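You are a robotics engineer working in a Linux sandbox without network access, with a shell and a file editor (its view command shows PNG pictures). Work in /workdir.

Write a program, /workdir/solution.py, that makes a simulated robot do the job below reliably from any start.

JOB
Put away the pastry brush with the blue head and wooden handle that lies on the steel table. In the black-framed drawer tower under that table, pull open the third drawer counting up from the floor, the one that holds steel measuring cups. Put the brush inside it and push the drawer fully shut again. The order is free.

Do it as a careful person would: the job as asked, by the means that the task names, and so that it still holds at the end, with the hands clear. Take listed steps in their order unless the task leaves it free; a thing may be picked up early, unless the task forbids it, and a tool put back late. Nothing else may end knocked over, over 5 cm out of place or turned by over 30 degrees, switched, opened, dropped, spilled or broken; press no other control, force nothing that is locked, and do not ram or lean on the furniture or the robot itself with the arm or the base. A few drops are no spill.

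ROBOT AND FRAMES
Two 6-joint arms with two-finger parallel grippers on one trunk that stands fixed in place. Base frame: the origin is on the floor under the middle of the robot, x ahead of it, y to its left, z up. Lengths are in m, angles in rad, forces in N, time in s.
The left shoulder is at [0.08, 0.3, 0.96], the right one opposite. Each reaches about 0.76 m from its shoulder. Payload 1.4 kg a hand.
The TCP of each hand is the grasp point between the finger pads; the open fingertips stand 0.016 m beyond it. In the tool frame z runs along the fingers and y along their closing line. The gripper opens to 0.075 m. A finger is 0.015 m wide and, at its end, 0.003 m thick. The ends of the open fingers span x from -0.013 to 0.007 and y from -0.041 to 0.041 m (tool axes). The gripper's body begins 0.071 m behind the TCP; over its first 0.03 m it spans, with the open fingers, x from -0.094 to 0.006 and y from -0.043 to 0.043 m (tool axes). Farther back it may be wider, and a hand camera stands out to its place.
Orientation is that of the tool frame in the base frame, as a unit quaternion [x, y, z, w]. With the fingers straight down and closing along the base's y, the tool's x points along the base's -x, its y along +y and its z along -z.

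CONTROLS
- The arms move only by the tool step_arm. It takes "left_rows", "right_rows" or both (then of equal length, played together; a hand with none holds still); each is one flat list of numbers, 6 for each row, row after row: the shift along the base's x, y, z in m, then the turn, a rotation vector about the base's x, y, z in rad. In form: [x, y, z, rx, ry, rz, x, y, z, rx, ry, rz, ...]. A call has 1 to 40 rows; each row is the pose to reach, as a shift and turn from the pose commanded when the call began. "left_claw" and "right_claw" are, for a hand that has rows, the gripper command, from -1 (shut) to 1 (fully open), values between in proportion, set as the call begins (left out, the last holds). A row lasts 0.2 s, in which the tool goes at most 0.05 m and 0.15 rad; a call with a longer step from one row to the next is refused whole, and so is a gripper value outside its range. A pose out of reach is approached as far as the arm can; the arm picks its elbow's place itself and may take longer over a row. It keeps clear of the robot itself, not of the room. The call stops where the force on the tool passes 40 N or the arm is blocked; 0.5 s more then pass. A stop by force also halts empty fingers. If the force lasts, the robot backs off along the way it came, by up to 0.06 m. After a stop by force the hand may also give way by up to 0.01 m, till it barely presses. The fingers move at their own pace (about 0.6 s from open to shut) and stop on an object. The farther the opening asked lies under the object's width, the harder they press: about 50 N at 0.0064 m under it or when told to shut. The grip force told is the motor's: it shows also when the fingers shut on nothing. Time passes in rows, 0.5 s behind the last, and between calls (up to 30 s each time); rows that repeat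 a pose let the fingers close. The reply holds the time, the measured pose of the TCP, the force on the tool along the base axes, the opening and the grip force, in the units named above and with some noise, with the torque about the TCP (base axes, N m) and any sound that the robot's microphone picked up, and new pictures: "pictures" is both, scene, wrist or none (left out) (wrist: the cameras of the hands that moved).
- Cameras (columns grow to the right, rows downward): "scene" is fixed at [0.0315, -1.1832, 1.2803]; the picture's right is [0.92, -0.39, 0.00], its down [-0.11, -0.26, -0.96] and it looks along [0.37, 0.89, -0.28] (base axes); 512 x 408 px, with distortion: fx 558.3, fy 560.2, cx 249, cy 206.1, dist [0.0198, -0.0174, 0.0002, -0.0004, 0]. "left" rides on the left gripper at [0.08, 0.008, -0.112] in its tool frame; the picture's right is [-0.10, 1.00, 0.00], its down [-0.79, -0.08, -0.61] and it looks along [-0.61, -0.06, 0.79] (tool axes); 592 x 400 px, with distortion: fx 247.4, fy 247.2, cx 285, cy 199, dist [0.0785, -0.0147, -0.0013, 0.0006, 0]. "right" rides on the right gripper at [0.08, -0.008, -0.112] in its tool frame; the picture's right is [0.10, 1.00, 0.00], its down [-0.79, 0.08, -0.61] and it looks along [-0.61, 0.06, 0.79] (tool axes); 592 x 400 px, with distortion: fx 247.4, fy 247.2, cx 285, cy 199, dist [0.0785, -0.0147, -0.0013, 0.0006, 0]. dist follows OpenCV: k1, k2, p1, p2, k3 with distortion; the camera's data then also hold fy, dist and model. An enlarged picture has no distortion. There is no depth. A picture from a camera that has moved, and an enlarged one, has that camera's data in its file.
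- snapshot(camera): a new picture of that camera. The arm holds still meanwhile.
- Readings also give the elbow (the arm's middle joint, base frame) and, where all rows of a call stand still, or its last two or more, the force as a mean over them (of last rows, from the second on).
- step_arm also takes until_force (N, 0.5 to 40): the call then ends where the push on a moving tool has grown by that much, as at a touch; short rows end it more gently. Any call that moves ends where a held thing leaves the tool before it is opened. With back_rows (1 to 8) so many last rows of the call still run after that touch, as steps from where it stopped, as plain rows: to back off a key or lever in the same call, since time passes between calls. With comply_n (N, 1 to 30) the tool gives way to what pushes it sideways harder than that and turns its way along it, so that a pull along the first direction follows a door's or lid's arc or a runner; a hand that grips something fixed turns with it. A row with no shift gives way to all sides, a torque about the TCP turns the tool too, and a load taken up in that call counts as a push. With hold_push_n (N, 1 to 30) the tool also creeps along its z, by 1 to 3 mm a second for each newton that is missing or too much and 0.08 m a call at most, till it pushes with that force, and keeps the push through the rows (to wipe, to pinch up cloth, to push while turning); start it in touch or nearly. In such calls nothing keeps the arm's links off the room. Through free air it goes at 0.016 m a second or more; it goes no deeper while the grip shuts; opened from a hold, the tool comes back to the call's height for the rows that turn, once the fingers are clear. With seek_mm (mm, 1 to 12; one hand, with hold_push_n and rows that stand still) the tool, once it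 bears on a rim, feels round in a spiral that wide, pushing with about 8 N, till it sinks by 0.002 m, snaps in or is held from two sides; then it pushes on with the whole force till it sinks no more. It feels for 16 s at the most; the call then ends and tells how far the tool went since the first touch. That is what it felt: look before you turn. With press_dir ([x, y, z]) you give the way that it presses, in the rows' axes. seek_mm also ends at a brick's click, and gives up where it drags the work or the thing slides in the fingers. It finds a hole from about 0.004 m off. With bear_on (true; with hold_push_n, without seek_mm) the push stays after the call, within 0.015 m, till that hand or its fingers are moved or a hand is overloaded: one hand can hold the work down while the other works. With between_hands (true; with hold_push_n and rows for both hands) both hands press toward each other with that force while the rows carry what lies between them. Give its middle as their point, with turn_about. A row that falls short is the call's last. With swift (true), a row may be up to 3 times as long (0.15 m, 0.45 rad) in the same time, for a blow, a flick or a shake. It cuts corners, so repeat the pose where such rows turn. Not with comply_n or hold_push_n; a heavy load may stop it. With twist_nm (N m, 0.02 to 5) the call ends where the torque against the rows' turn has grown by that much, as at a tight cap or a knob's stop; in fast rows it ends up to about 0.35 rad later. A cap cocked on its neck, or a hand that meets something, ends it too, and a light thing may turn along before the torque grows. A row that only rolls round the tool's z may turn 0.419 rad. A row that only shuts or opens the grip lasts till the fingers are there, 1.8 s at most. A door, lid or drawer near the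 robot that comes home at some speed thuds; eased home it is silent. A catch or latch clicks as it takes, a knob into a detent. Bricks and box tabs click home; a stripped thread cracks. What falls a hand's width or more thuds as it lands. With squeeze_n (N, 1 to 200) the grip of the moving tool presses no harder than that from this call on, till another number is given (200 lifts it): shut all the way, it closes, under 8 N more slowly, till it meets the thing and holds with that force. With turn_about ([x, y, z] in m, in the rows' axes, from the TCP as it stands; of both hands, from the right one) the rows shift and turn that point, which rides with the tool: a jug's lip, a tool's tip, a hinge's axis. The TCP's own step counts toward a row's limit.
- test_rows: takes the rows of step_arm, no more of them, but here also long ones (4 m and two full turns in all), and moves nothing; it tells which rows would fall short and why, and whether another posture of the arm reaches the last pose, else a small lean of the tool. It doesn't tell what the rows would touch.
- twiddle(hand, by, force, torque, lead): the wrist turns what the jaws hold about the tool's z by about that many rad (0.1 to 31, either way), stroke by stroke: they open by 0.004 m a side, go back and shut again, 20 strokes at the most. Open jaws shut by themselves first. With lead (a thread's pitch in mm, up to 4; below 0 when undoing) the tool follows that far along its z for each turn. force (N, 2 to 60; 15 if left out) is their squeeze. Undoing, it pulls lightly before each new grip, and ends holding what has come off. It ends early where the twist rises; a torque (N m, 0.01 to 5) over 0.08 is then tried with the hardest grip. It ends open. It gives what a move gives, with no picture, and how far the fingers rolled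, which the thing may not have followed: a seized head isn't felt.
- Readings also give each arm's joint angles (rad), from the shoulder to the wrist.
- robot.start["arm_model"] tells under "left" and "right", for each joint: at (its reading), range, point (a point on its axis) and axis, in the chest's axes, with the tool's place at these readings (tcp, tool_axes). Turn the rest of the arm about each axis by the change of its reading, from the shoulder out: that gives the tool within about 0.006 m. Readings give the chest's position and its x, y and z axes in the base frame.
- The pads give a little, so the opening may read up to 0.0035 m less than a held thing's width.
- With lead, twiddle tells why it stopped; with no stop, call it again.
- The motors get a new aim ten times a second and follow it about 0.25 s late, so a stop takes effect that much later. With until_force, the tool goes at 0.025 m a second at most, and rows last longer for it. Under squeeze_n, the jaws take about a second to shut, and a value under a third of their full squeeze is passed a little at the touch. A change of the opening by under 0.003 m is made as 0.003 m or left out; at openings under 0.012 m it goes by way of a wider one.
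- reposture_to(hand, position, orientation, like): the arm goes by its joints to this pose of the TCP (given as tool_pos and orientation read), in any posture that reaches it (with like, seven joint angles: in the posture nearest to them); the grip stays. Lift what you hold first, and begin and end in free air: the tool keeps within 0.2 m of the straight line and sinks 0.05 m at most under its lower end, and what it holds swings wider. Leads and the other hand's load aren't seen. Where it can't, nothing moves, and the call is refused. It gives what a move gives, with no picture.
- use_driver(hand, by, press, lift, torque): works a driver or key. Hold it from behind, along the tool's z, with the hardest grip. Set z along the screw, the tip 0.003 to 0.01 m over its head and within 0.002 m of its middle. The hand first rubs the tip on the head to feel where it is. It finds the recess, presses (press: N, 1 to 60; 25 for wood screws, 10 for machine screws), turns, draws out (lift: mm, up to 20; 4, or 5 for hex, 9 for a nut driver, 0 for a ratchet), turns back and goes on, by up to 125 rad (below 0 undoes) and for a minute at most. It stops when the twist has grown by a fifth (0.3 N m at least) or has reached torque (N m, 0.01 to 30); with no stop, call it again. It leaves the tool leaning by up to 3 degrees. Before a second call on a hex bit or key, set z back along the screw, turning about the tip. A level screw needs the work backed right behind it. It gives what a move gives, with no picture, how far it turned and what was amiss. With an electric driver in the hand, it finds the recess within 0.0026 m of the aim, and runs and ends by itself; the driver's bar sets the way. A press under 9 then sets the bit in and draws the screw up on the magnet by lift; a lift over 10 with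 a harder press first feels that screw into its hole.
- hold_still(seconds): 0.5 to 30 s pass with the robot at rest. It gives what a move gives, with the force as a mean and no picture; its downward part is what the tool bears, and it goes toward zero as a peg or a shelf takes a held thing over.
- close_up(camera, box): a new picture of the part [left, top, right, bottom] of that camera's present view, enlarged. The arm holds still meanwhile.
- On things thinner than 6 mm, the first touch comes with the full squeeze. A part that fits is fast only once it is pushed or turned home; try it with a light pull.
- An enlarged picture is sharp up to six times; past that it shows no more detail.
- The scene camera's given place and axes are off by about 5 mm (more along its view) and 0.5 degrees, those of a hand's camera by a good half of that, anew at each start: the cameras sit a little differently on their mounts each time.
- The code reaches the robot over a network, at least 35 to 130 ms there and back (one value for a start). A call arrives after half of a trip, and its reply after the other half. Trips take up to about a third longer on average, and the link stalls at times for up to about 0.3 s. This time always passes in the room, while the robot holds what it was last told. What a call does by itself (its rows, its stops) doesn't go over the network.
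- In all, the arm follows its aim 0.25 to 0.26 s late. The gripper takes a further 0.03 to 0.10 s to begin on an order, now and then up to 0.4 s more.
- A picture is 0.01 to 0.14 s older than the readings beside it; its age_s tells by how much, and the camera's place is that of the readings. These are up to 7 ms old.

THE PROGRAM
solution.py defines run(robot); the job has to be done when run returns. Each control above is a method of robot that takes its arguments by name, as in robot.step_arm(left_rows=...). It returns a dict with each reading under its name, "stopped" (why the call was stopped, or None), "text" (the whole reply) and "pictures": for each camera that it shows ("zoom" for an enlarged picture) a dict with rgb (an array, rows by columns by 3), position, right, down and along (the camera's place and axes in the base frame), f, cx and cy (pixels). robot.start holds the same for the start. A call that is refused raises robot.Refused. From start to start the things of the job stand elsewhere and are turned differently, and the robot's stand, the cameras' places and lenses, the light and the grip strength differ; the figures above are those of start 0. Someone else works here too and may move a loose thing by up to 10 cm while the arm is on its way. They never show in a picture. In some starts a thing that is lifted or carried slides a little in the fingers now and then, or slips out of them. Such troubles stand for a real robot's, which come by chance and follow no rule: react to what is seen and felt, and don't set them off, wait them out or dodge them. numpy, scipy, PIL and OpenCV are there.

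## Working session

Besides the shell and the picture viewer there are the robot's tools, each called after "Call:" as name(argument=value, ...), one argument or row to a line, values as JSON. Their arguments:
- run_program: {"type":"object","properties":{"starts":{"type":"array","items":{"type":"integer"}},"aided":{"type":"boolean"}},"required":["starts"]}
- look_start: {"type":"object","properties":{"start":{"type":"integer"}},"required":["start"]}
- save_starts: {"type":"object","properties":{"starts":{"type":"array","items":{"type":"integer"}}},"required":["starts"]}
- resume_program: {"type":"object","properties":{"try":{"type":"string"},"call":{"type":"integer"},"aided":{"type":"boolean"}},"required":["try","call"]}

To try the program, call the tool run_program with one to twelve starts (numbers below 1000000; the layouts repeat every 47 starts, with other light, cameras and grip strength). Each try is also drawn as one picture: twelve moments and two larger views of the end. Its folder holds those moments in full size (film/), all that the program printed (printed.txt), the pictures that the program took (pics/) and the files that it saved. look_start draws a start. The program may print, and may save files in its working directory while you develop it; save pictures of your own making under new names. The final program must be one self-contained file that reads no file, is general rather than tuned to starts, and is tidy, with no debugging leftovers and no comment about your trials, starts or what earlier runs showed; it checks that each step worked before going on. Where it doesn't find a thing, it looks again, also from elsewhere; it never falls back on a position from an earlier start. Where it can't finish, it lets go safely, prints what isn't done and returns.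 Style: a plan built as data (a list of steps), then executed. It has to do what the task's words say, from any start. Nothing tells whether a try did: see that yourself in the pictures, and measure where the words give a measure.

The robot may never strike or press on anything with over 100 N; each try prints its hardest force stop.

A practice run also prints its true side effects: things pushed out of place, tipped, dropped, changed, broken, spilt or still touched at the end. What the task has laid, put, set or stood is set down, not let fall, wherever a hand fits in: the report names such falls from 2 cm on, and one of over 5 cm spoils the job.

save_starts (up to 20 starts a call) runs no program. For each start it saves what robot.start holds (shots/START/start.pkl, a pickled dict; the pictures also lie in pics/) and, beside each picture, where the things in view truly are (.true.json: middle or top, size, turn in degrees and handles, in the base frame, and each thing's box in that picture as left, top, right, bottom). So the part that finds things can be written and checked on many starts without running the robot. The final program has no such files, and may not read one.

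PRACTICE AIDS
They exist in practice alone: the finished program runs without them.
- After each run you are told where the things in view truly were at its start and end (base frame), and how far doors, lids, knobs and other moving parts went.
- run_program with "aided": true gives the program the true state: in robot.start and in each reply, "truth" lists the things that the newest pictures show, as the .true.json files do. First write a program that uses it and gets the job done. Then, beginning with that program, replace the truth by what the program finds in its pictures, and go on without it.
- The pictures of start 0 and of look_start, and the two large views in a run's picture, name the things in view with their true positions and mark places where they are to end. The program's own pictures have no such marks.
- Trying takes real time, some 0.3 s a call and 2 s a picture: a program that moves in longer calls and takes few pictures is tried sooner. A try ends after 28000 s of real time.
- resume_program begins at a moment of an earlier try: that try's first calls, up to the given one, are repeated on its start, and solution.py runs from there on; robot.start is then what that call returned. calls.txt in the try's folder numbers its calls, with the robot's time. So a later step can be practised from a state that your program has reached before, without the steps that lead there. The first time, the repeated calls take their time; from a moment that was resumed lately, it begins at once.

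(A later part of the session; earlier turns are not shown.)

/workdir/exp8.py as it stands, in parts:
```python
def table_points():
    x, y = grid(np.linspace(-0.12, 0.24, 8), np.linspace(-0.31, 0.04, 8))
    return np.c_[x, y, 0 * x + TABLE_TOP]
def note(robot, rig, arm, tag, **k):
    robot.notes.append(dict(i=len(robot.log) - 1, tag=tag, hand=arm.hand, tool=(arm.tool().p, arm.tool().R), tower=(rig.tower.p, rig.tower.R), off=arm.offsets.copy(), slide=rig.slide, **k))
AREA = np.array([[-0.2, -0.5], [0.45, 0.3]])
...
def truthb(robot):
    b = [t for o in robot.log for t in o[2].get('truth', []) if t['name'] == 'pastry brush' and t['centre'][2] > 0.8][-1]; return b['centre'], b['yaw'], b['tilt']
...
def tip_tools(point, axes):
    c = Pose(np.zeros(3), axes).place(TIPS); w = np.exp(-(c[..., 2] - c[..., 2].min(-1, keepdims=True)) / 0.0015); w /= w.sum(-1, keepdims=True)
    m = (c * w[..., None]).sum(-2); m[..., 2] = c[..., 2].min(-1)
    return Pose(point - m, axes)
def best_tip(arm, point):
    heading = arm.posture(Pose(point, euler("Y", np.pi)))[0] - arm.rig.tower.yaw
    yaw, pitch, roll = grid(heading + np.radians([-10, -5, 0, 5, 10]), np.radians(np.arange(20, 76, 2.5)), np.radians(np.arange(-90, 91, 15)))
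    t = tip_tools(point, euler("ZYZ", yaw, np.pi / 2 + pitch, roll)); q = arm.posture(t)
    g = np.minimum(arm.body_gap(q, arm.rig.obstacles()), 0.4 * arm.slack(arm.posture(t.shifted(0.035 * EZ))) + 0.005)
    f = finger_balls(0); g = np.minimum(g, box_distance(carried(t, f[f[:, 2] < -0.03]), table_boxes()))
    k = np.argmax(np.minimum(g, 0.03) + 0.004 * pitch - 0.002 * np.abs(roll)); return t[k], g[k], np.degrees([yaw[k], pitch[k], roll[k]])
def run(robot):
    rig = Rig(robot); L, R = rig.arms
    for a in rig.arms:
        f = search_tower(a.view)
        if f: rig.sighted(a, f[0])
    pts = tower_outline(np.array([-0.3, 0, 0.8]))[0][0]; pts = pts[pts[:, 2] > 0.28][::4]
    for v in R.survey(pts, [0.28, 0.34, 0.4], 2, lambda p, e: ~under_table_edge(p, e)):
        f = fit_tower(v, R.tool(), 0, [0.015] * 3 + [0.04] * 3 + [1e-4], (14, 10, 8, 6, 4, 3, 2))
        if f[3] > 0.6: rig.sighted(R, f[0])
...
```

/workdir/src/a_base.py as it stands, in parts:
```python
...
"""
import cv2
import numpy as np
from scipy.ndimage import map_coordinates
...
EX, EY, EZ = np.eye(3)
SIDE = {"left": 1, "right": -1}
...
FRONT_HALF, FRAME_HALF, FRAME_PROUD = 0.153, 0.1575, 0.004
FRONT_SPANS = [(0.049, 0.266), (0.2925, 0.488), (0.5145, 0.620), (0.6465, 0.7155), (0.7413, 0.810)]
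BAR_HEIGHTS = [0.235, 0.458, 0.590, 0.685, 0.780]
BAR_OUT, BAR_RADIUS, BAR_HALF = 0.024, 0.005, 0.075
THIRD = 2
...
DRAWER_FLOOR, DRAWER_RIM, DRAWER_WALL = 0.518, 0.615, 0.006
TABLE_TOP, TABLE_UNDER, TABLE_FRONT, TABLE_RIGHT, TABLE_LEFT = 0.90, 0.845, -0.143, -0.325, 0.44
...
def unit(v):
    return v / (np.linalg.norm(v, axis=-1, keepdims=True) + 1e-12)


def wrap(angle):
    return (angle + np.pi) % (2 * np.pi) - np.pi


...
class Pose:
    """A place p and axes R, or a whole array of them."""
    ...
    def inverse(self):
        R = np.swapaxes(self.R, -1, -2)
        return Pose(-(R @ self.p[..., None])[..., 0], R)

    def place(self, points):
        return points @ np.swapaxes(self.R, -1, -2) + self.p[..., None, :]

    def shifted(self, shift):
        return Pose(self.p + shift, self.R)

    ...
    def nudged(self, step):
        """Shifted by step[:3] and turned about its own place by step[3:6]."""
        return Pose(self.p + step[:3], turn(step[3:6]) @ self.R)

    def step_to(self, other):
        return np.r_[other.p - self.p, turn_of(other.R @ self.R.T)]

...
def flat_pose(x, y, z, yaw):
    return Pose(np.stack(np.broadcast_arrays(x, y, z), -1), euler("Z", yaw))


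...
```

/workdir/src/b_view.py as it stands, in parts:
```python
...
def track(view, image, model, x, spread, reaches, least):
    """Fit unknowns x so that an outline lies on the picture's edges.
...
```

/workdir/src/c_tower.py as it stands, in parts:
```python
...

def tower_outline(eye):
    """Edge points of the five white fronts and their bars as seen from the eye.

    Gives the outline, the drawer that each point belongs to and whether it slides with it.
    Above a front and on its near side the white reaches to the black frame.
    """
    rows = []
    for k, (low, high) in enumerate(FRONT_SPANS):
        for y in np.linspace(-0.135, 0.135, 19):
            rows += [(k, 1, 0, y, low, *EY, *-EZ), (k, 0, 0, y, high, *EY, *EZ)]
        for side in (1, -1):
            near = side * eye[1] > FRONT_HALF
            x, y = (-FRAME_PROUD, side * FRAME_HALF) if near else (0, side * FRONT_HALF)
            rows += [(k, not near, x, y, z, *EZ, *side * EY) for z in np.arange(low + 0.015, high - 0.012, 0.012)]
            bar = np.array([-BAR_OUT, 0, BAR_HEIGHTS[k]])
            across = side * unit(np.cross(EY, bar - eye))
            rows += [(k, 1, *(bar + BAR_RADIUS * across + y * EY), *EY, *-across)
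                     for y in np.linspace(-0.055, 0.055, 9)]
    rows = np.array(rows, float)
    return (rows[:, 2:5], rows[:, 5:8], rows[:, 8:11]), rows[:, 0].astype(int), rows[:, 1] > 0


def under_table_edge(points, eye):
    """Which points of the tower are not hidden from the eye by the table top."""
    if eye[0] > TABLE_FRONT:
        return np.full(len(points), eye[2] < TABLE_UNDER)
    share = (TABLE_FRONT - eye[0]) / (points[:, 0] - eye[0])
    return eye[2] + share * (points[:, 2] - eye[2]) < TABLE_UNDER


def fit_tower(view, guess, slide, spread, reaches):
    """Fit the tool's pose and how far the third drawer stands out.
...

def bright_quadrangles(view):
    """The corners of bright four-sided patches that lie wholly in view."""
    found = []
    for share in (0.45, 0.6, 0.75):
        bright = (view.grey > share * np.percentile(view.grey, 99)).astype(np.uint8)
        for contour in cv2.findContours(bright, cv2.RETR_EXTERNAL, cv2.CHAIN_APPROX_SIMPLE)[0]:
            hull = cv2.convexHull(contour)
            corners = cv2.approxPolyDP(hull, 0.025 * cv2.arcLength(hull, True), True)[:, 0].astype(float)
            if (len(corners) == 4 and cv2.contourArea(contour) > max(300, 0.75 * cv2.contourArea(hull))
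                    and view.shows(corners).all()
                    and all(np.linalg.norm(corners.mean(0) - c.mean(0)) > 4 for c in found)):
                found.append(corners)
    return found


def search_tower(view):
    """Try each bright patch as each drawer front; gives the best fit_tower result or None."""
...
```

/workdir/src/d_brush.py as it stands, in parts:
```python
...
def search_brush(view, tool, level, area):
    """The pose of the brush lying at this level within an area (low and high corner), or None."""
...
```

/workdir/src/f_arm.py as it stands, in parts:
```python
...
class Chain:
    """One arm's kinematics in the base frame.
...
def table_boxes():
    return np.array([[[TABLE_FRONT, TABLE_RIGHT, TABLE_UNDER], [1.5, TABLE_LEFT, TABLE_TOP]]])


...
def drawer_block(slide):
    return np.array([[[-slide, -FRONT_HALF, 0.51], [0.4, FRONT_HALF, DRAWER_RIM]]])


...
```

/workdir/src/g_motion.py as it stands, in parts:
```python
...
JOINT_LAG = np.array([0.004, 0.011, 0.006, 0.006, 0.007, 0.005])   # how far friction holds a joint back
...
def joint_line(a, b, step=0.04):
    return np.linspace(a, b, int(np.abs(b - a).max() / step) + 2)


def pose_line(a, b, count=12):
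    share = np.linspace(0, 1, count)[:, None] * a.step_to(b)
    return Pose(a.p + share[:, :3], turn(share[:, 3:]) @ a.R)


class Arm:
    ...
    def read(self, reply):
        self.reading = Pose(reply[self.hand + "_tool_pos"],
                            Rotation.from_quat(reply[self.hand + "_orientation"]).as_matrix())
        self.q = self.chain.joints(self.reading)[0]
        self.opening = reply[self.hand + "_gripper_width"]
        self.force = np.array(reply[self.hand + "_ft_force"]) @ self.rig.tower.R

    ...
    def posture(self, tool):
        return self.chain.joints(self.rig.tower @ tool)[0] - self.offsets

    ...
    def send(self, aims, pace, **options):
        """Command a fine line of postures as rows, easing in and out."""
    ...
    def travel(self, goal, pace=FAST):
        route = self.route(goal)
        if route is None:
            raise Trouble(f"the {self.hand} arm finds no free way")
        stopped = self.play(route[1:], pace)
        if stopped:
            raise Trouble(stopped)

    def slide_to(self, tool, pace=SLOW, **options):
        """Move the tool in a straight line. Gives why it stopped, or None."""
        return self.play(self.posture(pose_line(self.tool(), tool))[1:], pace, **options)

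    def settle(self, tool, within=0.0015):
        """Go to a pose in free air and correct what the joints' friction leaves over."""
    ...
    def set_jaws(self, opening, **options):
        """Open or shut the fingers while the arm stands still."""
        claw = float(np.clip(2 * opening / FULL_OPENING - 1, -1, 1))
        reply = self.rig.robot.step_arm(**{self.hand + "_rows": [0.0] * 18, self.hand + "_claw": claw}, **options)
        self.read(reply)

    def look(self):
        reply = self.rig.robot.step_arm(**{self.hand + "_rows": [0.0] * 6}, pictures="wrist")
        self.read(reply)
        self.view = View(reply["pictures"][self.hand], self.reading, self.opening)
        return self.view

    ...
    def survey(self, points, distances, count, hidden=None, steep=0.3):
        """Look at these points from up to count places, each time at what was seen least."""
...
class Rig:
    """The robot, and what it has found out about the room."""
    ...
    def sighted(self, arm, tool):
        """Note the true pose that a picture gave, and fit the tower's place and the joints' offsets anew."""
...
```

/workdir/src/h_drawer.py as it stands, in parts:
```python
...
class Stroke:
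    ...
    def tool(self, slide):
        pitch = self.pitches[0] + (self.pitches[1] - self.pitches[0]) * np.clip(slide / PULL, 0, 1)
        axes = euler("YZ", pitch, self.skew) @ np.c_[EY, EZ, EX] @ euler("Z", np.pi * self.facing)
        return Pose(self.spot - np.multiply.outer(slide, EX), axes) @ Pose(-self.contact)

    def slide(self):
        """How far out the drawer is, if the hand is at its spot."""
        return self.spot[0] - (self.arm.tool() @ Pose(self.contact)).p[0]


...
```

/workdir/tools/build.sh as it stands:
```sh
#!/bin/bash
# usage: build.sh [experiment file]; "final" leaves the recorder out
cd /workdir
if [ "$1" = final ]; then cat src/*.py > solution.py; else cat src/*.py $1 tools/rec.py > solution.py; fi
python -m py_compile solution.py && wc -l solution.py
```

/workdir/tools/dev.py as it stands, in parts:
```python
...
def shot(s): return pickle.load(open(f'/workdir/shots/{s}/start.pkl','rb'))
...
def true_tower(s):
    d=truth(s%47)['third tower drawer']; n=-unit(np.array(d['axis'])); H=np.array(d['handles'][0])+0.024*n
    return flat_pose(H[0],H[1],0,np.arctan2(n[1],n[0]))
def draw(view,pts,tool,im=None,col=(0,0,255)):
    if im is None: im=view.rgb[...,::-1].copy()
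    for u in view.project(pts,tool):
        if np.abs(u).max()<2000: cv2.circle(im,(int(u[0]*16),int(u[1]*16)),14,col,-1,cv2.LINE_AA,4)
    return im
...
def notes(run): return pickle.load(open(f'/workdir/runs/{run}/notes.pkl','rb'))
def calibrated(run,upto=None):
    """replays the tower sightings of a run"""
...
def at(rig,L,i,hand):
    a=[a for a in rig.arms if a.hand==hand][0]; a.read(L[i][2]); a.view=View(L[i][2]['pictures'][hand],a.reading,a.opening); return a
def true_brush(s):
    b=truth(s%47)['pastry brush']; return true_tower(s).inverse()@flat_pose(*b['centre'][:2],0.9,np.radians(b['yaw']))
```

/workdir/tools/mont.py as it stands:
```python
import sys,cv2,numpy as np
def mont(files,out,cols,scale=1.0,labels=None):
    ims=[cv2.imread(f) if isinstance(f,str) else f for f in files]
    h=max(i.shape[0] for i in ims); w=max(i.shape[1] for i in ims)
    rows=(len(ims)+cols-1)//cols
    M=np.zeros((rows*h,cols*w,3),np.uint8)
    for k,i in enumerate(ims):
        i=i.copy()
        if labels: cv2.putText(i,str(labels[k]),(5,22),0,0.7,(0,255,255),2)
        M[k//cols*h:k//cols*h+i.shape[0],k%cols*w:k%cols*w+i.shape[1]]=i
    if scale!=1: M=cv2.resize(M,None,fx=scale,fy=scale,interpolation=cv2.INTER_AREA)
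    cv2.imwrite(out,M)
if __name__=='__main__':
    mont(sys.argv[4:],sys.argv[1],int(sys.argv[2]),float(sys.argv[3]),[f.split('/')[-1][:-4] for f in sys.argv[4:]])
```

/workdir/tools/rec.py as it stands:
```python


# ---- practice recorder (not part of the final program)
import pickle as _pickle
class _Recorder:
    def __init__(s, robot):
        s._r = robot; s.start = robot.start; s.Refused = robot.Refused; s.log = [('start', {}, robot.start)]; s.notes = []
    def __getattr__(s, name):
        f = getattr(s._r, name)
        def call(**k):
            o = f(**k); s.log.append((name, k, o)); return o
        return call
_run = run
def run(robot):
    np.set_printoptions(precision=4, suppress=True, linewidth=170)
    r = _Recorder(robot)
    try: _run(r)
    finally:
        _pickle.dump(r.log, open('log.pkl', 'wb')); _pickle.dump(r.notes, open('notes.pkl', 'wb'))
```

View /workdir/view/a.png

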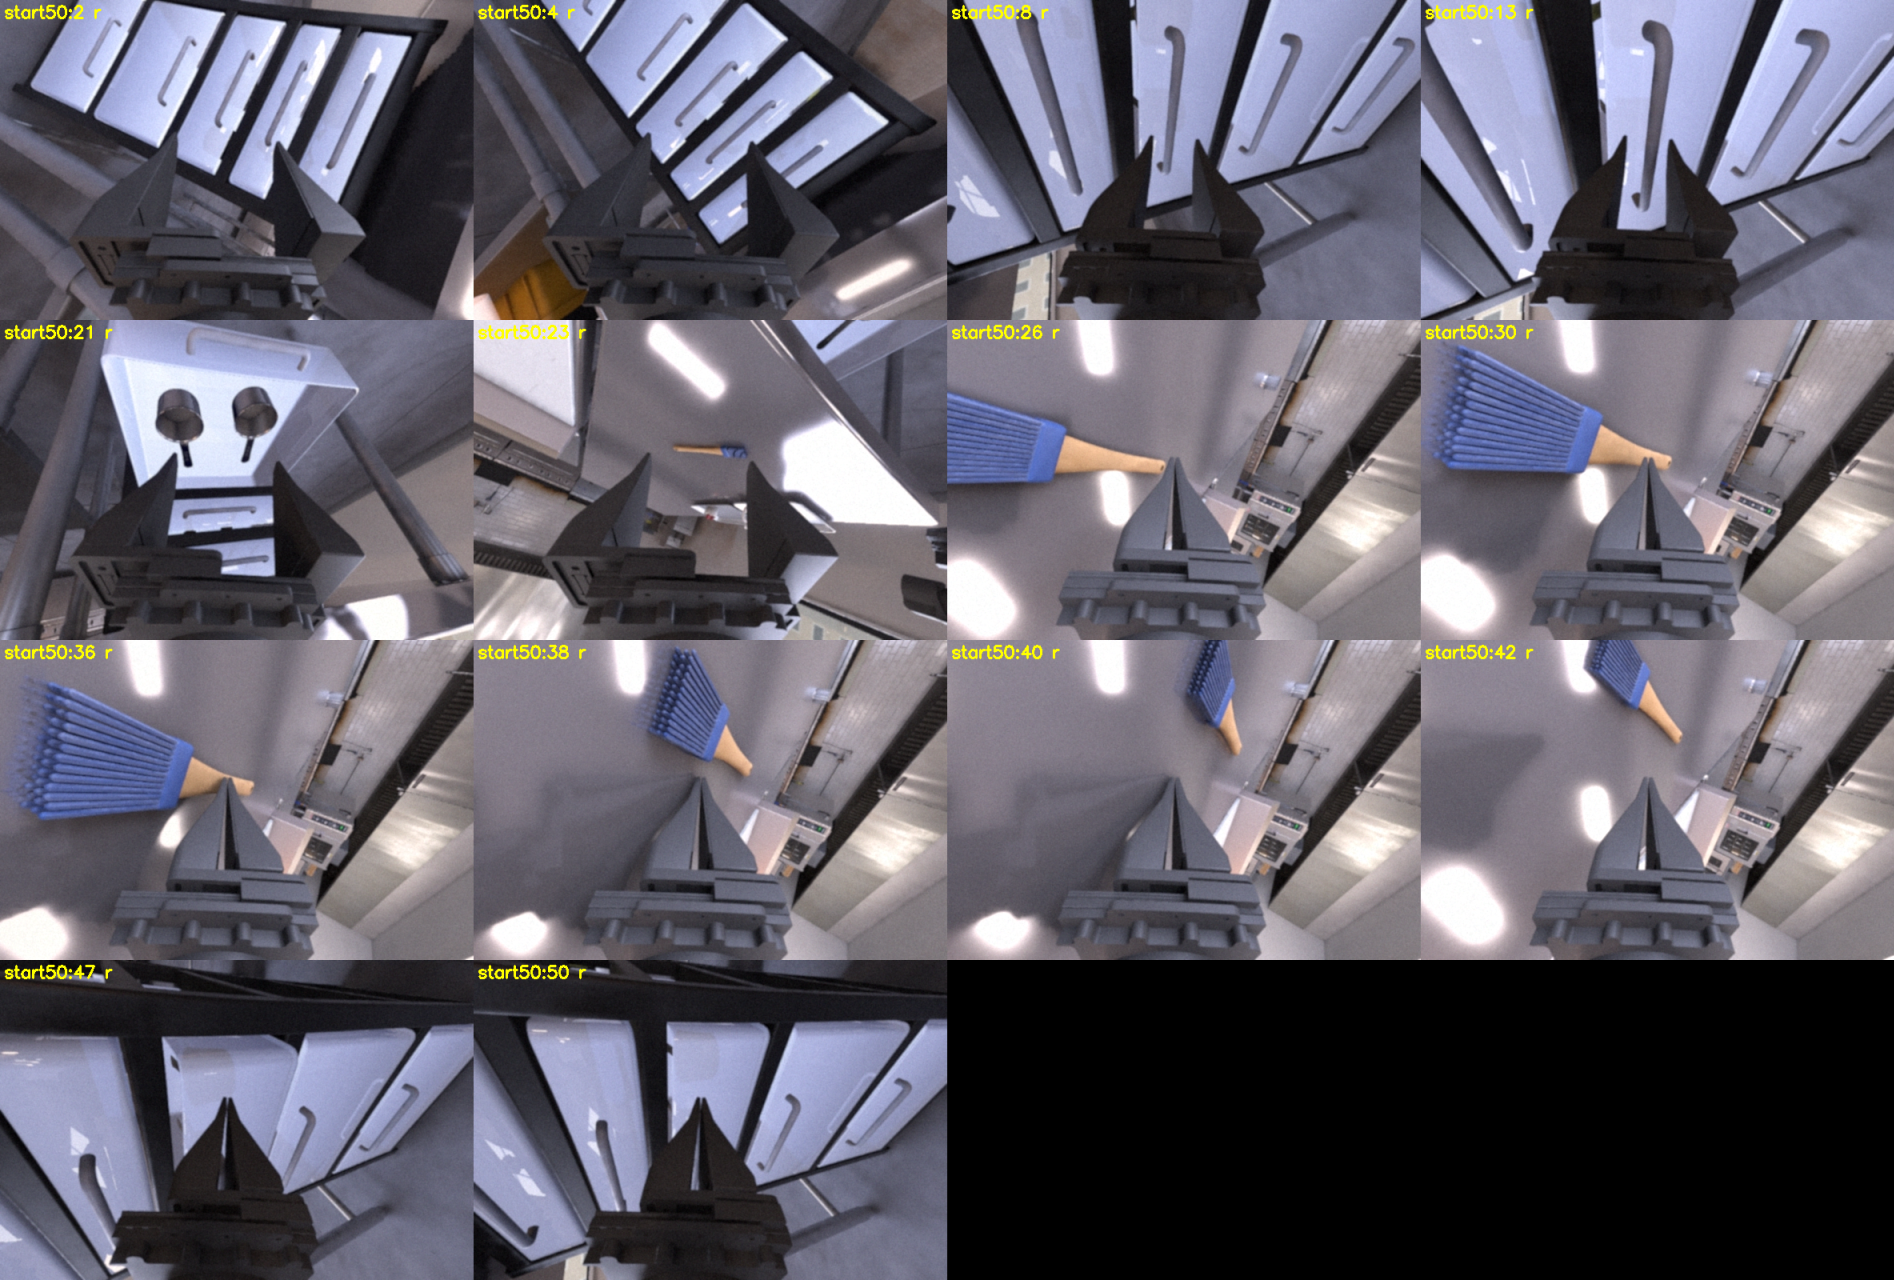

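```bash
cd /workdir; python - <<'E'
import re
s=open('exp8.py').read()
head=s[:s.index('def run(robot)')]
body='''
def glide(a, poses, pace):
    fine = np.vstack([joint_line(p, q, 0.002) for p, q in zip(a.posture(poses)[:-1], a.posture(poses)[1:])])
    lead, leads = a.aim - fine[0], []
    for step in np.diff(fine, axis=0, prepend=fine[:1]):
        lead = lead + np.sign(step) * np.clip(JOINT_LAG - np.sign(step) * lead, 0, 3 * np.abs(step)); leads.append(lead)
    return a.send(np.vstack([a.aim, fine + leads]), pace)
def run(robot):
    rig = Rig(robot); L, R = rig.arms
    for a in rig.arms:
        f = search_tower(a.view)
        if f: rig.sighted(a, f[0])
    pts = tower_outline(np.array([-0.3, 0, 0.8]))[0][0]; pts = pts[pts[:, 2] > 0.28][::4]
    for v in R.survey(pts, [0.28, 0.34, 0.4], 2, lambda p, e: ~under_table_edge(p, e)):
        f = fit_tower(v, R.tool(), 0, [0.015] * 3 + [0.04] * 3 + [1e-4], (14, 10, 8, 6, 4, 3, 2))
        if f[3] > 0.6: rig.sighted(R, f[0])
        note(robot, rig, R, 'tower')
    for v in R.survey(table_points(), [0.35, 0.42, 0.5], 3, low, 0.6):
        note(robot, rig, R, 'far'); B = search_brush(v, R.tool(), TABLE_TOP, AREA)
        if B is not None: break
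    a = R; a.set_jaws(0.002)
    for x, depth, sign in [(0.06, 0.008, 1), (0.06, 0.016, -1), (0.06, 0.024, 1), (0.01, 0.016, -1), (0.01, 0.016, 1), (0.085, 0.016, -1), (0.085, 0.016, 1), (-0.06, 0.016, 1)]:
        B = flat_pose(*B.p[:2], TABLE_TOP, B.yaw)
        t, g, ang = best_tip(a, (B @ Pose([x, 0, 0.0105])).p)
        if g < 0.005: print('skip', x); continue
        a.travel(a.posture(t.shifted(0.035 * EZ)))
        v = a.look(); note(robot, rig, a, 'hover'); B2 = search_brush(v, a.tool(), TABLE_TOP, AREA)
        if B2 is None: print('not seen'); B2 = B
        t = tip_tools((B2 @ Pose([x, 0, 0.0105])).p, t.R)
        a.settle(t.shifted(0.012 * EZ)); b0 = truthb(robot)
        a.slide_to(t.shifted(-depth * EZ)); a.look(); note(robot, rig, a, 'press'); p0 = a.tool().p; f0 = a.force; b1 = truthb(robot)
        home = (rig.tower.inverse() @ Pose(a.chain.base)).p; d = sign * unit((home - t.p) * [1, 1, 0])
        s = glide(a, pose_line(t.shifted(-depth * EZ), t.shifted(-depth * EZ + 0.04 * d)), 0.006)
        a.look(); note(robot, rig, a, 'press'); b2 = truthb(robot)
        def spot(b): return (flat_pose(*b[0][:2], 0, np.radians(b[1])) @ Pose([x, 0, 0])).p
        print(f'x {x} depth {depth} sign {sign} ang {ang} contact', (p0 - t.p) * 1000, 'f', f0, a.force, 'tool moved', rig.tower.R @ (a.tool().p - p0) * 1000, 'spot moved', (spot(b1) - spot(b0))[:2] * 1000, (spot(b2) - spot(b1))[:2] * 1000, 'yaw', b0[1], b2[1], s)
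        a.slide_to(a.tool().shifted(0.045 * EZ), 0.012); v = a.look(); note(robot, rig, a, 'hover')
        B3 = search_brush(v, a.tool(), TABLE_TOP, AREA); B = B2 if B3 is None else B3
    a.travel(a.home)
'''
open('exp9.py','w').write(head+body)
E
tools/build.sh exp9.py
```

```text
955 solution.py
```

Call:
run_program(
  starts=[50,56],
  aided=true,
)

```text
start 50: the program ran to its end; ended at 157 s after 82 calls; force stops 0; side effects: none; picture: runs/011_start50/film.png
truly, at the start (base frame, m): third tower drawer middle [0.8, -0.114, 0.541], slid to 0.0 (shut 0.0, open 0.27); pastry brush middle [0.761, -0.156, 0.906], turned 149.0 degrees; small tray middle [0.829, 0.235, 0.912], turned -93.0 degrees
truly, at the end (base frame, m): third tower drawer middle [0.8, -0.114, 0.541], slid to 0.0 (shut 0.0, open 0.27); pastry brush middle [0.731, -0.153, 0.906], turned 162.0 degrees; small tray middle [0.829, 0.235, 0.912], turned -93.0 degrees
truly, parts that move: third tower drawer slides from 0 (shut) to 270 (open) mm: 0 at the start, 0 to 0 on the way, 0 at the end; fourth tower drawer slides from 0 (shut) to 270 (open) mm: 0 at the start, 0 to 0 on the way, 0 at the end; top tower drawer slides from 0 (shut) to 270 (open) mm: 0 at the start, 0 to 0 on the way, 0 at the end
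x 0.06 depth 0.008 sign 1 ang [ 2.9024 40.     60.    ] contact [2.7351 0.3618 3.3696] f [4.911  0.7293 0.6   ] [6.7137 0.9033 0.7   ] tool moved [-34.183   -9.3964   0.6252] spot moved [0. 0.] [-31.201   -8.4259] yaw 149.0 158.0 None
x 0.06 depth 0.016 sign -1 ang [ 2.337 42.5   30.   ] contact [9.0711 2.2074 2.9327] f [7.2367 2.4959 3.2   ] [-2.717 -1.161  2.9  ] tool moved [14.0756  4.8615 -9.4514] spot moved [0. 0.] [0. 0.] yaw 158.0 158.0 None
x 0.06 depth 0.024 sign 1 ang [ 2.3928 42.5    30.    ] contact [11.5078  4.5452  0.7233] f [-2.6055 -0.3625  1.6   ] [7.8107 0.6875 2.4   ] tool moved [-33.5607  -9.3904   1.0176] spot moved [0. 0.] [-21.8312  -6.9793] yaw 158.0 167.0 None
x 0.01 depth 0.016 sign -1 ang [ 0.6592 40.     45.    ] contact [ 6.9288  2.6141 -0.8175] f [-6.9094 -0.6005  1.8   ] [-1.4056 -0.3798  3.    ] tool moved [27.3066  8.2621 -2.4998] spot moved [0. 0.] [3. 0.] yaw 168.0 168.0 None
x 0.01 depth 0.016 sign 1 ang [ 0.2004 40.     60.    ] contact [8.3304 1.1457 0.1204] f [6.308  0.5091 1.6   ] [6.9166 1.1004 0.4   ] tool moved [-40.0698 -10.8315  -8.9528] spot moved [0. 0.] [-1.0348  1.829 ] yaw 168.0 169.0 None
x 0.085 depth 0.016 sign -1 ang [ 3.1536 50.      0.    ] contact [ 1.7589 -1.0686  6.4662] f [0.7143 0.9898 4.9   ] [-0.6927  0.51    6.2   ] tool moved [18.19    5.2807 -0.4374] spot moved [1.2958 1.4537] [16.3027  7.594 ] yaw 169.0 162.0 None
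x 0.085 depth 0.016 sign 1 ang [ 3.4494 42.5    30.    ] contact [ 9.639   2.2447 -1.7325] f [5.324  1.6234 3.6   ] [5.1182 1.2263 2.    ] tool moved [-38.5227 -11.5277  -2.3541] spot moved [0. 0.] [-1.  0.] yaw 162.0 162.0 None
skip -0.06

start 56: the program ran to its end; ended at 171 s after 97 calls; force stops 0; side effects: none; picture: runs/011_start56/film.png
truly, at the start (base frame, m): third tower drawer middle [0.85, 0.036, 0.541], slid to 0.0 (shut 0.0, open 0.27); pastry brush middle [0.65, -0.108, 0.906], turned -125.0 degrees; small tray middle [0.734, 0.385, 0.912], turned -93.0 degrees; mug middle [0.794, 0.326, 0.948], turned -90.0 degrees
truly, at the end (base frame, m): third tower drawer middle [0.85, 0.036, 0.541], slid to 0.0 (shut 0.0, open 0.27); pastry brush middle [0.635, -0.125, 0.906], turned -147.0 degrees; small tray middle [0.734, 0.385, 0.912], turned -93.0 degrees; mug middle [0.794, 0.326, 0.948], turned -90.0 degrees
truly, parts that move: third tower drawer slides from 0 (shut) to 270 (open) mm: 0 at the start, 0 to 0 on the way, 0 at the end; fourth tower drawer slides from 0 (shut) to 270 (open) mm: 0 at the start, 0 to 0 on the way, 0 at the end; top tower drawer slides from 0 (shut) to 270 (open) mm: 0 at the start, 0 to 0 on the way, 0 at the end
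x 0.06 depth 0.008 sign 1 ang [ 4.0794 52.5     0.    ] contact [ 1.4878 -0.9209  4.0557] f [7.3918 3.4178 6.    ] [5.8947 2.2142 2.2   ] tool moved [-29.0692  -5.8449  -0.9924] spot moved [ 0.863  -0.5931] [-14.0371  -3.4056] yaw -125.0 -138.0 None
x 0.06 depth 0.016 sign -1 ang [ 4.2433 55.      0.    ] contact [1.9301 0.511  4.4288] f [5.2961 1.6127 6.5   ] [-8.2937 -2.6199  2.6   ] tool moved [36.6955  8.9918  0.1438] spot moved [1. 0.] [34. 10.] yaw -139.0 -139.0 None
x 0.06 depth 0.024 sign 1 ang [14.1522 50.      0.    ] contact [4.6327 0.6767 2.2871] f [3.8976 1.0094 5.4   ] [6.0954 1.9146 2.5   ] tool moved [-25.7772  -6.2195  -0.4436] spot moved [6.6939 1.2157] [-5.6939 -0.2157] yaw -139.0 -139.0 None
x 0.01 depth 0.016 sign -1 ang [ 6.2169 42.5    45.    ] contact [ 7.1438  1.285  -0.7577] f [0.3978 0.901  3.3   ] [-6.6945 -2.3161  0.7   ] tool moved [31.9186 10.0087 -7.7101] spot moved [0. 0.] [0. 0.] yaw -140.0 -140.0 None
x 0.01 depth 0.016 sign 1 ang [ 5.5894 42.5    30.    ] contact [ 6.0378  0.07   -2.5205] f [3.1988 0.5077 1.4   ] [6.4959 1.7156 0.    ] tool moved [-35.5972 -12.0259  -3.4468] spot moved [0. 0.] [-24.3259   3.4097] yaw -140.0 -143.0 None
x 0.085 depth 0.016 sign -1 ang [ 3.8904 60.      0.    ] contact [-0.4292 -0.9882  4.4692] f [2.3966 1.4058 5.1   ] [-3.3978 -0.9082  6.    ] tool moved [26.405   6.9142  0.9395] spot moved [1. 0.] [21.9031  5.8231] yaw -143.0 -142.0 None
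x 0.085 depth 0.016 sign 1 ang [ 4.4677 52.5     0.    ] contact [0.6815 1.0813 2.6432] f [6.7959 1.7163 9.1   ] [5.7957 1.8139 2.3   ] tool moved [-21.037   -6.1967   0.4021] spot moved [1. 0.] [-17.647   -4.4228] yaw -142.0 -145.0 None
x -0.06 depth 0.016 sign 1 ang [ 7.8146 37.5    90.    ] contact [ 4.3666 -0.6549 -1.2756] f [-3.3983 -0.7082  3.4   ] [5.8947 2.2142 0.3   ] tool moved [-33.8263 -10.4842   0.793 ] spot moved [1. 0.] [-31.1098  -9.2239] yaw -149.0 -147.0 None
```

```bash
cd /workdir/tools; cat > t_reach.py <<'E'
from dev import *
st=shot(0); C={h:Chain(st,h) for h in SIDE}
print(C['right'].base,C['right'].low,C['right'].high)
rows=[]
for s in range(37):
    T=true_tower(s); B=T@true_brush(s); out=[]
    for h,c in C.items():
        d=(B.p-c.base)[:2]; r=np.linalg.norm(d); ang=np.degrees(wrap(B.yaw-np.arctan2(d[1],d[0])))
        e=B.place(np.array([[-0.09,0,0],[0.09,0,0]])); re=np.linalg.norm((e-c.base)[:,:2],axis=1)
        out.append((re.min(),h,r,ang,re))
    o=sorted(out,key=lambda o:o[0]); b=true_brush(s)
    rows.append((o[0][0],'%2d T %.3f %6.3f uv %6.3f %6.3f | '%(s,T.p[0],T.p[1],*b.p[:2])+' | '.join('%s r %.3f ang %4.0f handle %.3f head %.3f'%(k[1][0],k[2],k[3],*k[4]) for k in o)))
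for r in sorted(rows): print(r[1])
E
python t_reach.py
```

```text
[ 0.06 -0.3   0.96] [-2.583 -1.536  0.035 -1.536 -1.536 -2.059] [3.019 2.059 3.054 1.536 1.536 2.059]
 0 T 0.623  0.086 uv -0.046 -0.223 | r r 0.542 ang   -3 handle 0.452 head 0.632 | l r 0.677 ang   54 handle 0.629 head 0.733
18 T 0.623  0.086 uv -0.056 -0.192 | r r 0.543 ang  165 handle 0.630 head 0.456 | l r 0.650 ang -135 handle 0.716 head 0.589
24 T 0.623  0.036 uv -0.052 -0.118 | r r 0.556 ang    9 handle 0.467 head 0.645 | l r 0.638 ang   69 handle 0.611 head 0.676
17 T 0.673  0.036 uv -0.064 -0.227 | r r 0.560 ang  -20 handle 0.476 head 0.645 | l r 0.737 ang   33 handle 0.663 head 0.814
14 T 0.623  0.086 uv -0.012 -0.248 | r r 0.568 ang   27 handle 0.489 head 0.650 | l r 0.719 ang   81 handle 0.711 head 0.739
 6 T 0.623  0.036 uv -0.048 -0.210 | r r 0.530 ang -115 handle 0.574 head 0.499 | l r 0.700 ang  -58 handle 0.657 head 0.751
15 T 0.673  0.036 uv -0.069 -0.199 | r r 0.561 ang   61 handle 0.523 head 0.610 | l r 0.714 ang  115 handle 0.757 head 0.681
 1 T 0.673  0.036 uv -0.024 -0.237 | r r 0.597 ang  -33 handle 0.524 head 0.675 | l r 0.773 ang   17 handle 0.688 head 0.860
23 T 0.623  0.086 uv -0.004 -0.122 | r r 0.618 ang   15 handle 0.532 head 0.706 | l r 0.652 ang   71 handle 0.629 head 0.687
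10 T 0.673  0.036 uv -0.005 -0.190 | r r 0.625 ang   16 handle 0.539 head 0.712 | l r 0.759 ang   66 handle 0.727 head 0.800
 8 T 0.673  0.036 uv  0.004 -0.198 | r r 0.632 ang  178 handle 0.722 head 0.542 | l r 0.771 ang -132 handle 0.834 head 0.714
11 T 0.623  0.036 uv -0.035 -0.125 | r r 0.569 ang  111 handle 0.607 head 0.543 | l r 0.656 ang  169 handle 0.745 head 0.568
16 T 0.673  0.036 uv  0.000 -0.225 | r r 0.623 ang  154 handle 0.705 head 0.544 | l r 0.784 ang -157 handle 0.868 head 0.702
12 T 0.623  0.136 uv  0.029 -0.046 | l r 0.628 ang -160 handle 0.714 head 0.544 | r r 0.709 ang  147 handle 0.786 head 0.636
19 T 0.673  0.086 uv -0.047 -0.068 | l r 0.632 ang -161 handle 0.718 head 0.548 | r r 0.649 ang  144 handle 0.724 head 0.579
 9 T 0.673  0.036 uv -0.023 -0.144 | r r 0.620 ang -143 handle 0.694 head 0.551 | l r 0.717 ang  -90 handle 0.724 head 0.722
28 T 0.623  0.086 uv -0.006 -0.082 | r r 0.635 ang  -25 handle 0.554 head 0.717 | l r 0.631 ang   32 handle 0.557 head 0.709
31 T 0.673  0.036 uv -0.016 -0.207 | r r 0.611 ang   51 handle 0.558 head 0.671 | l r 0.760 ang  101 handle 0.783 head 0.748
 2 T 0.623 -0.014 uv  0.076 -0.177 | r r 0.648 ang    5 handle 0.559 head 0.738 | l r 0.806 ang   53 handle 0.755 head 0.864
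36 T 0.623 -0.014 uv  0.004 -0.020 | r r 0.626 ang   39 handle 0.559 head 0.699 | l r 0.658 ang   95 handle 0.671 head 0.657
13 T 0.673  0.086 uv  0.009 -0.278 | r r 0.631 ang  -35 handle 0.560 head 0.707 | l r 0.793 ang   13 handle 0.706 head 0.881
 5 T 0.623  0.036 uv  0.070 -0.188 | r r 0.650 ang  167 handle 0.738 head 0.563 | l r 0.778 ang -144 handle 0.853 head 0.707
32 T 0.673  0.086 uv -0.076 -0.139 | l r 0.643 ang  153 handle 0.724 head 0.564 | r r 0.591 ang   95 handle 0.606 head 0.590
26 T 0.673 -0.064 uv -0.023 -0.117 | r r 0.602 ang  -62 handle 0.566 head 0.648 | l r 0.761 ang  -12 handle 0.673 head 0.850
20 T 0.723  0.086 uv -0.064 -0.111 | r r 0.659 ang   15 handle 0.573 head 0.746 | l r 0.682 ang   68 handle 0.654 head 0.719
21 T 0.673  0.036 uv -0.055 -0.149 | r r 0.588 ang  100 handle 0.611 head 0.579 | l r 0.694 ang  156 handle 0.777 head 0.614
29 T 0.623 -0.014 uv  0.096 -0.113 | r r 0.681 ang  177 handle 0.771 head 0.591 | l r 0.785 ang -135 handle 0.851 head 0.724
22 T 0.673  0.086 uv  0.021 -0.204 | r r 0.660 ang  -43 handle 0.597 head 0.728 | l r 0.759 ang    6 handle 0.670 head 0.849
 4 T 0.673  0.036 uv  0.023 -0.228 | r r 0.645 ang  -56 handle 0.599 head 0.700 | l r 0.804 ang   -8 handle 0.715 head 0.893
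30 T 0.673  0.086 uv -0.024 -0.094 | l r 0.665 ang  -54 handle 0.617 head 0.721 | r r 0.657 ang -108 handle 0.691 head 0.635
27 T 0.623 -0.014 uv  0.044 -0.065 | r r 0.646 ang  100 handle 0.667 head 0.637 | l r 0.716 ang  152 handle 0.796 head 0.638
25 T 0.784 -0.238 uv  0.141 -0.245 | r r 0.684 ang  -61 handle 0.646 head 0.732 | l r 1.040 ang  -28 handle 0.961 head 1.120
 3 T 0.623 -0.114 uv  0.138 -0.042 | r r 0.716 ang  137 handle 0.784 head 0.652 | l r 0.836 ang -178 handle 0.926 head 0.746
34 T 0.623 -0.014 uv  0.095 -0.097 | r r 0.685 ang  114 handle 0.726 head 0.653 | l r 0.776 ang  162 handle 0.862 head 0.691
33 T 0.623  0.086 uv  0.083 -0.229 | r r 0.665 ang  -83 handle 0.659 head 0.682 | l r 0.783 ang  -35 handle 0.711 head 0.859
 7 T 0.623  0.086 uv  0.113 -0.065 | l r 0.731 ang  133 handle 0.796 head 0.673 | r r 0.748 ang   86 handle 0.747 head 0.761
35 T 0.723  0.086 uv  0.077 -0.214 | r r 0.760 ang -144 handle 0.834 head 0.689 | l r 0.855 ang -101 handle 0.876 head 0.842
```

```bash
cd /workdir/tools; cat > t_dv.py <<'E'
from dev import *
ims=[]
for r in ('010_start50','010_start51','010_start56'):
    rig,L=calibrated(r)
    for n in notes(r):
        if n['tag']=='drawer':
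            a=at(rig,L,n['i'],n['hand']); t=Pose(*n['tool']); print(r,n['slide'],(t@a.view.mount).p)
            ims.append(cv2.resize(a.view.rgb[...,::-1],None,fx=1.6,fy=1.6,interpolation=cv2.INTER_CUBIC))
mont(ims,'/workdir/view/a.png',2,1,['']*len(ims))
E
python t_dv.py; grep -l "" ../runs/*/printed.txt | head -30; ls ../runs/004_start0/pics | head -80
```

```text
010_start50 0.2526260004325961 [-0.375 -0.093  0.826]
010_start51 0.25480415029581105 [-0.38  -0.084  0.828]
010_start56 0.25253607465290484 [-0.374 -0.086  0.831]
../runs/003_start0/printed.txt
../runs/004_start0/printed.txt
../runs/005_start0/printed.txt
../runs/005_start3/printed.txt
../runs/005_start9/printed.txt
../runs/006_start5/printed.txt
../runs/007_start5/printed.txt
../runs/008_start36/printed.txt
../runs/008_start8/printed.txt
../runs/009_start47/printed.txt
../runs/009_start50/printed.txt
../runs/009_start54/printed.txt
../runs/009_start56/printed.txt
../runs/010_start50/printed.txt
../runs/010_start51/printed.txt
../runs/010_start56/printed.txt
../runs/011_start50/printed.txt
../runs/011_start56/printed.txt
000_left.json
000_left.png
000_right.json
000_right.png
000_scene.json
000_scene.png
001_left.json
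001_left.png
002_zoom.json
002_zoom.png
003_zoom.json
003_zoom.png
004_left.json
004_left.png
006_left.json
006_left.png
007_zoom.json
007_zoom.png
008_left.json
008_left.png
009_zoom.json
009_zoom.png
```

View /workdir/view/a.png

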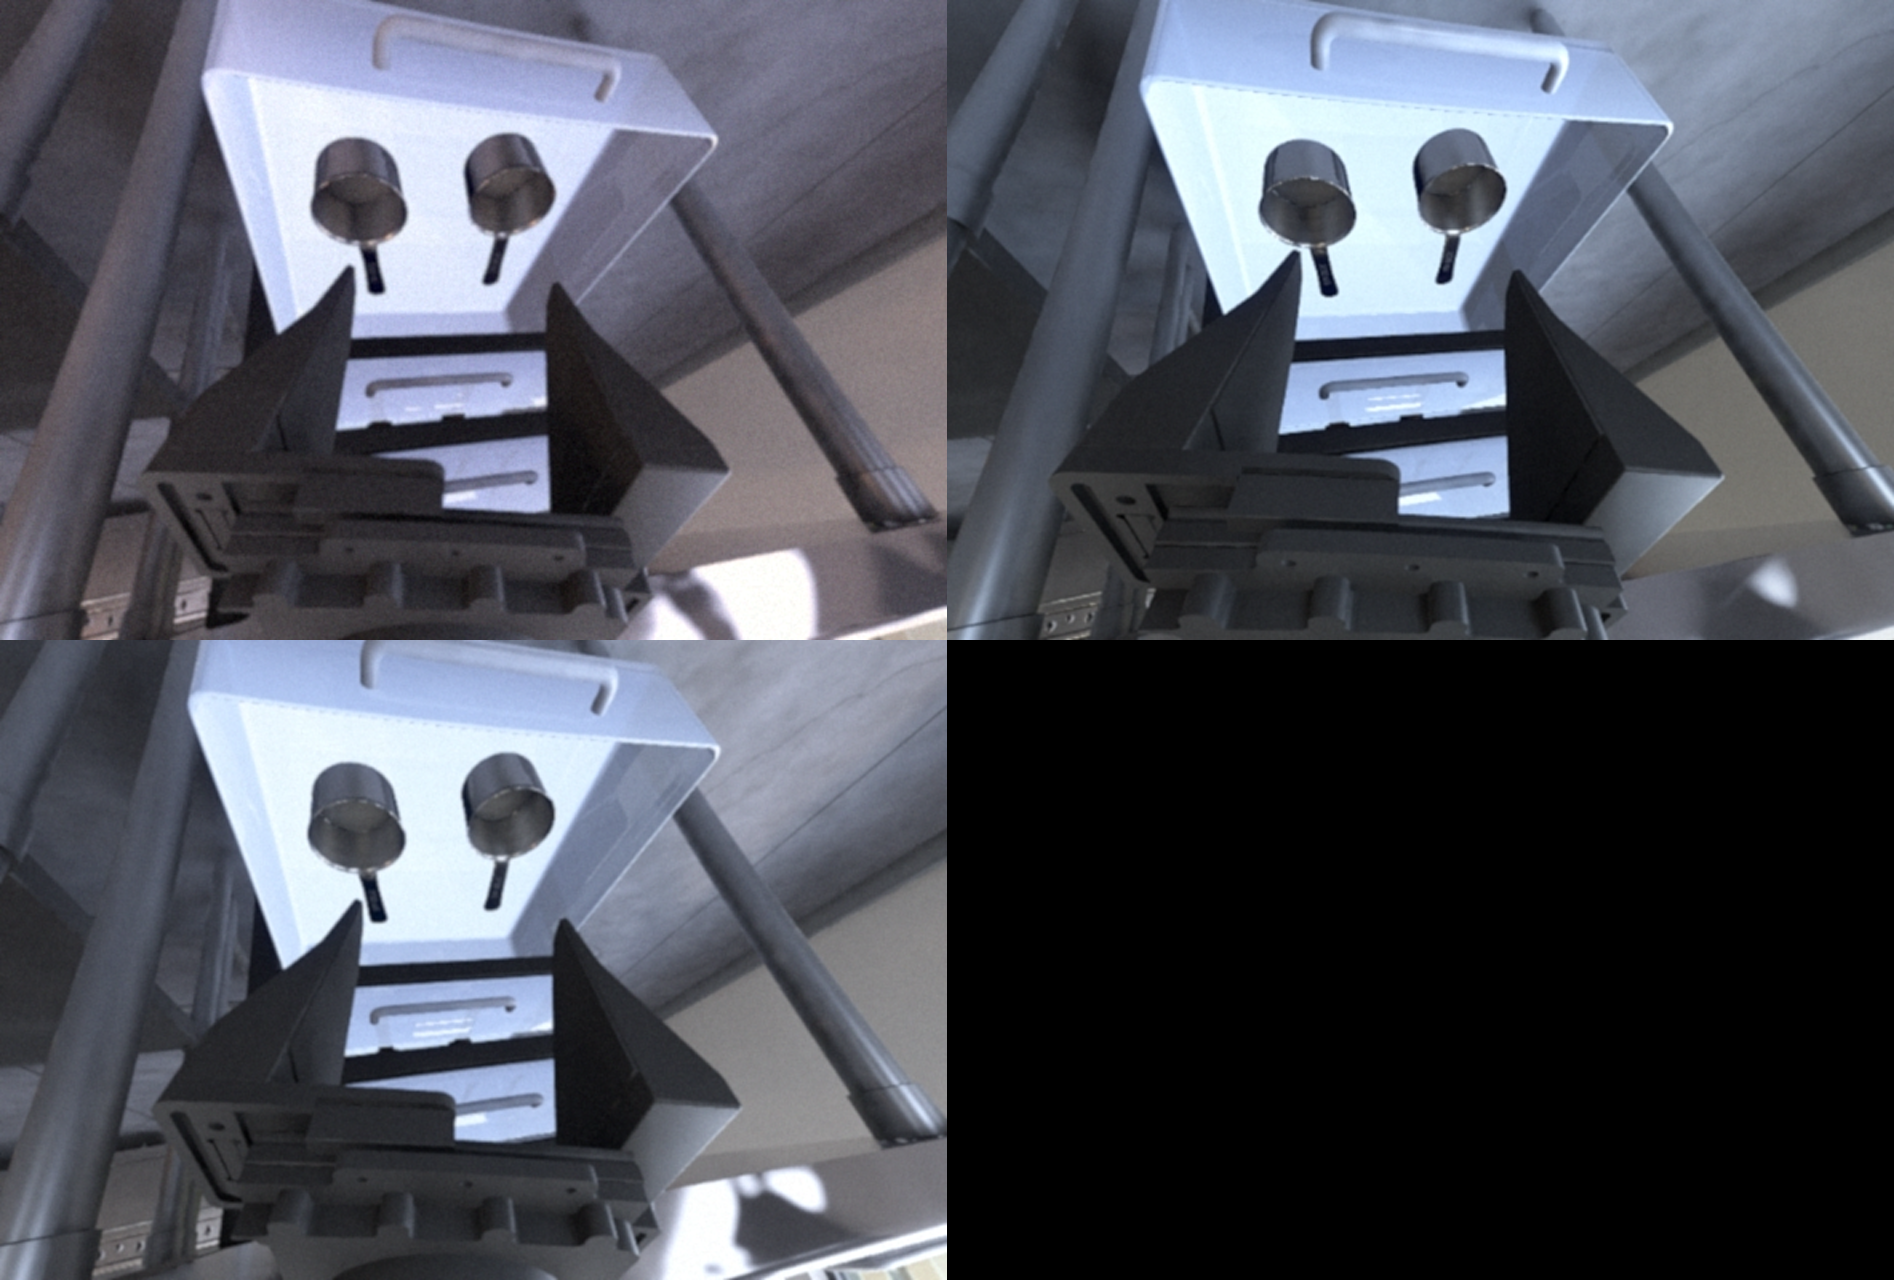

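```bash
cd /workdir; python - <<'E'
s=open('src/c_tower.py').read()
old=s[s.index('def tower_outline'):s.index('def bright_quadrangles')]
new='''def front_edges(eye):
    """Rows (drawer, whether it slides with it, point, along, outward) for the white fronts and their bars.

    Above a front and on its near side the white reaches to the black frame.
    """
    rows = []
    for k, (low, high) in enumerate(FRONT_SPANS):
        for y in np.linspace(-0.135, 0.135, 19):
            rows += [(k, 1, 0, y, low, *EY, *-EZ), (k, 0, 0, y, high, *EY, *EZ)]
        for side in (1, -1):
            near = side * eye[1] > FRONT_HALF
            x, y = (-FRAME_PROUD, side * FRAME_HALF) if near else (0, side * FRONT_HALF)
            rows += [(k, not near, x, y, z, *EZ, *side * EY) for z in np.arange(low + 0.015, high - 0.012, 0.012)]
            bar = np.array([-BAR_OUT, 0, BAR_HEIGHTS[k]])
            across = side * unit(np.cross(EY, bar - eye))
            rows += [(k, 1, *(bar + BAR_RADIUS * across + y * EY), *EY, *-across)
                     for y in np.linspace(-0.055, 0.055, 9)]
    return np.array(rows, float)


def drawer_edges(eye, slide):
    """The same rows for the silhouette of the third drawer where it stands out of the tower."""
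    low, high = drawer_block(0)[0]
    high[0] = slide
    faces = [(-EX, low), (EY, high), (-EY, low), (EZ, high), (-EZ, low)]
    rows = []
    for (a, on_a), (b, on_b) in combinations(faces, 2):
        along = np.abs(np.cross(a, b))
        if along.any() and ((eye + slide * EX - on_a) @ a > 0) != ((eye + slide * EX - on_b) @ b > 0):
            corner = np.abs(a) * on_a + np.abs(b) * on_b
            rows += [(THIRD, 1, *(corner + s * along), *along, *(a + b))
                     for s in np.arange(low @ along + 0.02, high @ along - 0.02, 0.012)]
    return np.array(rows, float).reshape(-1, 11)


def hidden_by(box, points, eye):
    """Which points a box (low corner, high corner) hides from the eye."""
    shares = (box[:, None] - eye) / (points - eye + 1e-9)
    return np.maximum(shares.min(0).max(-1), 0) < np.minimum(shares.max(0).min(-1), 0.99)


def behind_table(points, eye):
    return hidden_by(table_boxes()[0], points, eye)


def fit_tower(view, guess, slide, spread, reaches):
    """Fit the tool's pose and how far the third drawer stands out.

    spread is for the pose's six numbers and the slide. Gives the pose, the slide, the
    number of edge points that fit and their share.
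    """
    eye = (guess @ view.mount).p
    rows = front_edges(eye)
    if slide > 0.05:
        rows = rows[(rows[:, 0] != THIRD) & ~hidden_by(drawer_block(slide)[0], rows[:, 2:5], eye)]
        rows = np.vstack([rows, drawer_edges(eye, slide)])
    points, along, outward = rows[:, 2:5], rows[:, 5:8], rows[:, 8:]
    pulled = np.outer((rows[:, 0] == THIRD) * rows[:, 1], -EX)
    shown = ~behind_table(points + slide * pulled, eye)
    is_bar = points[:, 0] < -0.01
    least = np.where(is_bar, 0.05, 0.12) * np.percentile(view.grey, 97)

    def model(x):
        return guess.nudged(x), (points + (slide + x[6]) * pulled, along, outward), shown

    x, expected, fits = track(view, view.grey, model, np.zeros(7), spread, reaches, least)
    return guess.nudged(x), slide + x[6], fits[~is_bar].sum(), fits[~is_bar].sum() / max(expected[~is_bar].sum(), 1)


'''
open('src/c_tower.py','w').write(s.replace(old,new))
s=open('src/a_base.py').read()
s=s.replace('import cv2\n','from itertools import combinations\n\nimport cv2\n')
open('src/a_base.py','w').write(s)
s=open('src/f_arm.py').read()
s=s.replace('[[[-slide, -FRONT_HALF, 0.51], [0.4, FRONT_HALF, DRAWER_RIM]]]','[[[-slide, -FRONT_HALF, FRONT_SPANS[THIRD][0]], [0.4, FRONT_HALF, DRAWER_RIM]]]')
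open('src/f_arm.py','w').write(s)
E
cd tools; cat > t_dv.py <<'E'
from dev import *
ims=[]
for r in ('010_start50','010_start51','010_start56'):
    rig,L=calibrated(r)
    for n in notes(r):
        if n['tag']=='drawer':
            a=at(rig,L,n['i'],n['hand']); t=Pose(*n['tool'])
            tool,sl,c,sh=fit_tower(a.view,t,n['slide'],[0.01]*3+[0.04]*3+[0.01],(14,10,8,6,4,3,2))
            print(r,n['slide'],sl,c,sh,t.step_to(tool)*np.repeat([1000,57.3],3))
            eye=(tool@a.view.mount).p
            im=draw(a.view,drawer_edges(eye,sl)[:,2:5]-sl*EX,tool); rows=front_edges(eye); im=draw(a.view,rows[rows[:,0]>2,2:5],tool,im,(0,255,0))
            im=draw(a.view,rows[(rows[:,0]==2)&(rows[:,2]<-0.01),2:5]-sl*EX,tool,im,(0,255,0))
            ims.append(cv2.resize(im,None,fx=1.6,fy=1.6,interpolation=cv2.INTER_CUBIC))
mont(ims,'/workdir/view/a.png',2,1,['']*len(ims))
E
python t_dv.py
```

```text
010_start50 0.2526260004325961 0.2503320719158285 71 0.7888888888888889 [-2.338 -2.375 -4.198 -0.042 -1.7    0.499]
010_start51 0.25480415029581105 0.2489554744654711 51 0.5930232558139535 [ 7.425 -1.248 -5.79  -0.294 -1.232  0.269]
010_start56 0.25253607465290484 0.24937046562538465 60 0.7142857142857143 [ 1.204 -2.656 -3.437 -0.463 -1.294  0.35 ]
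```

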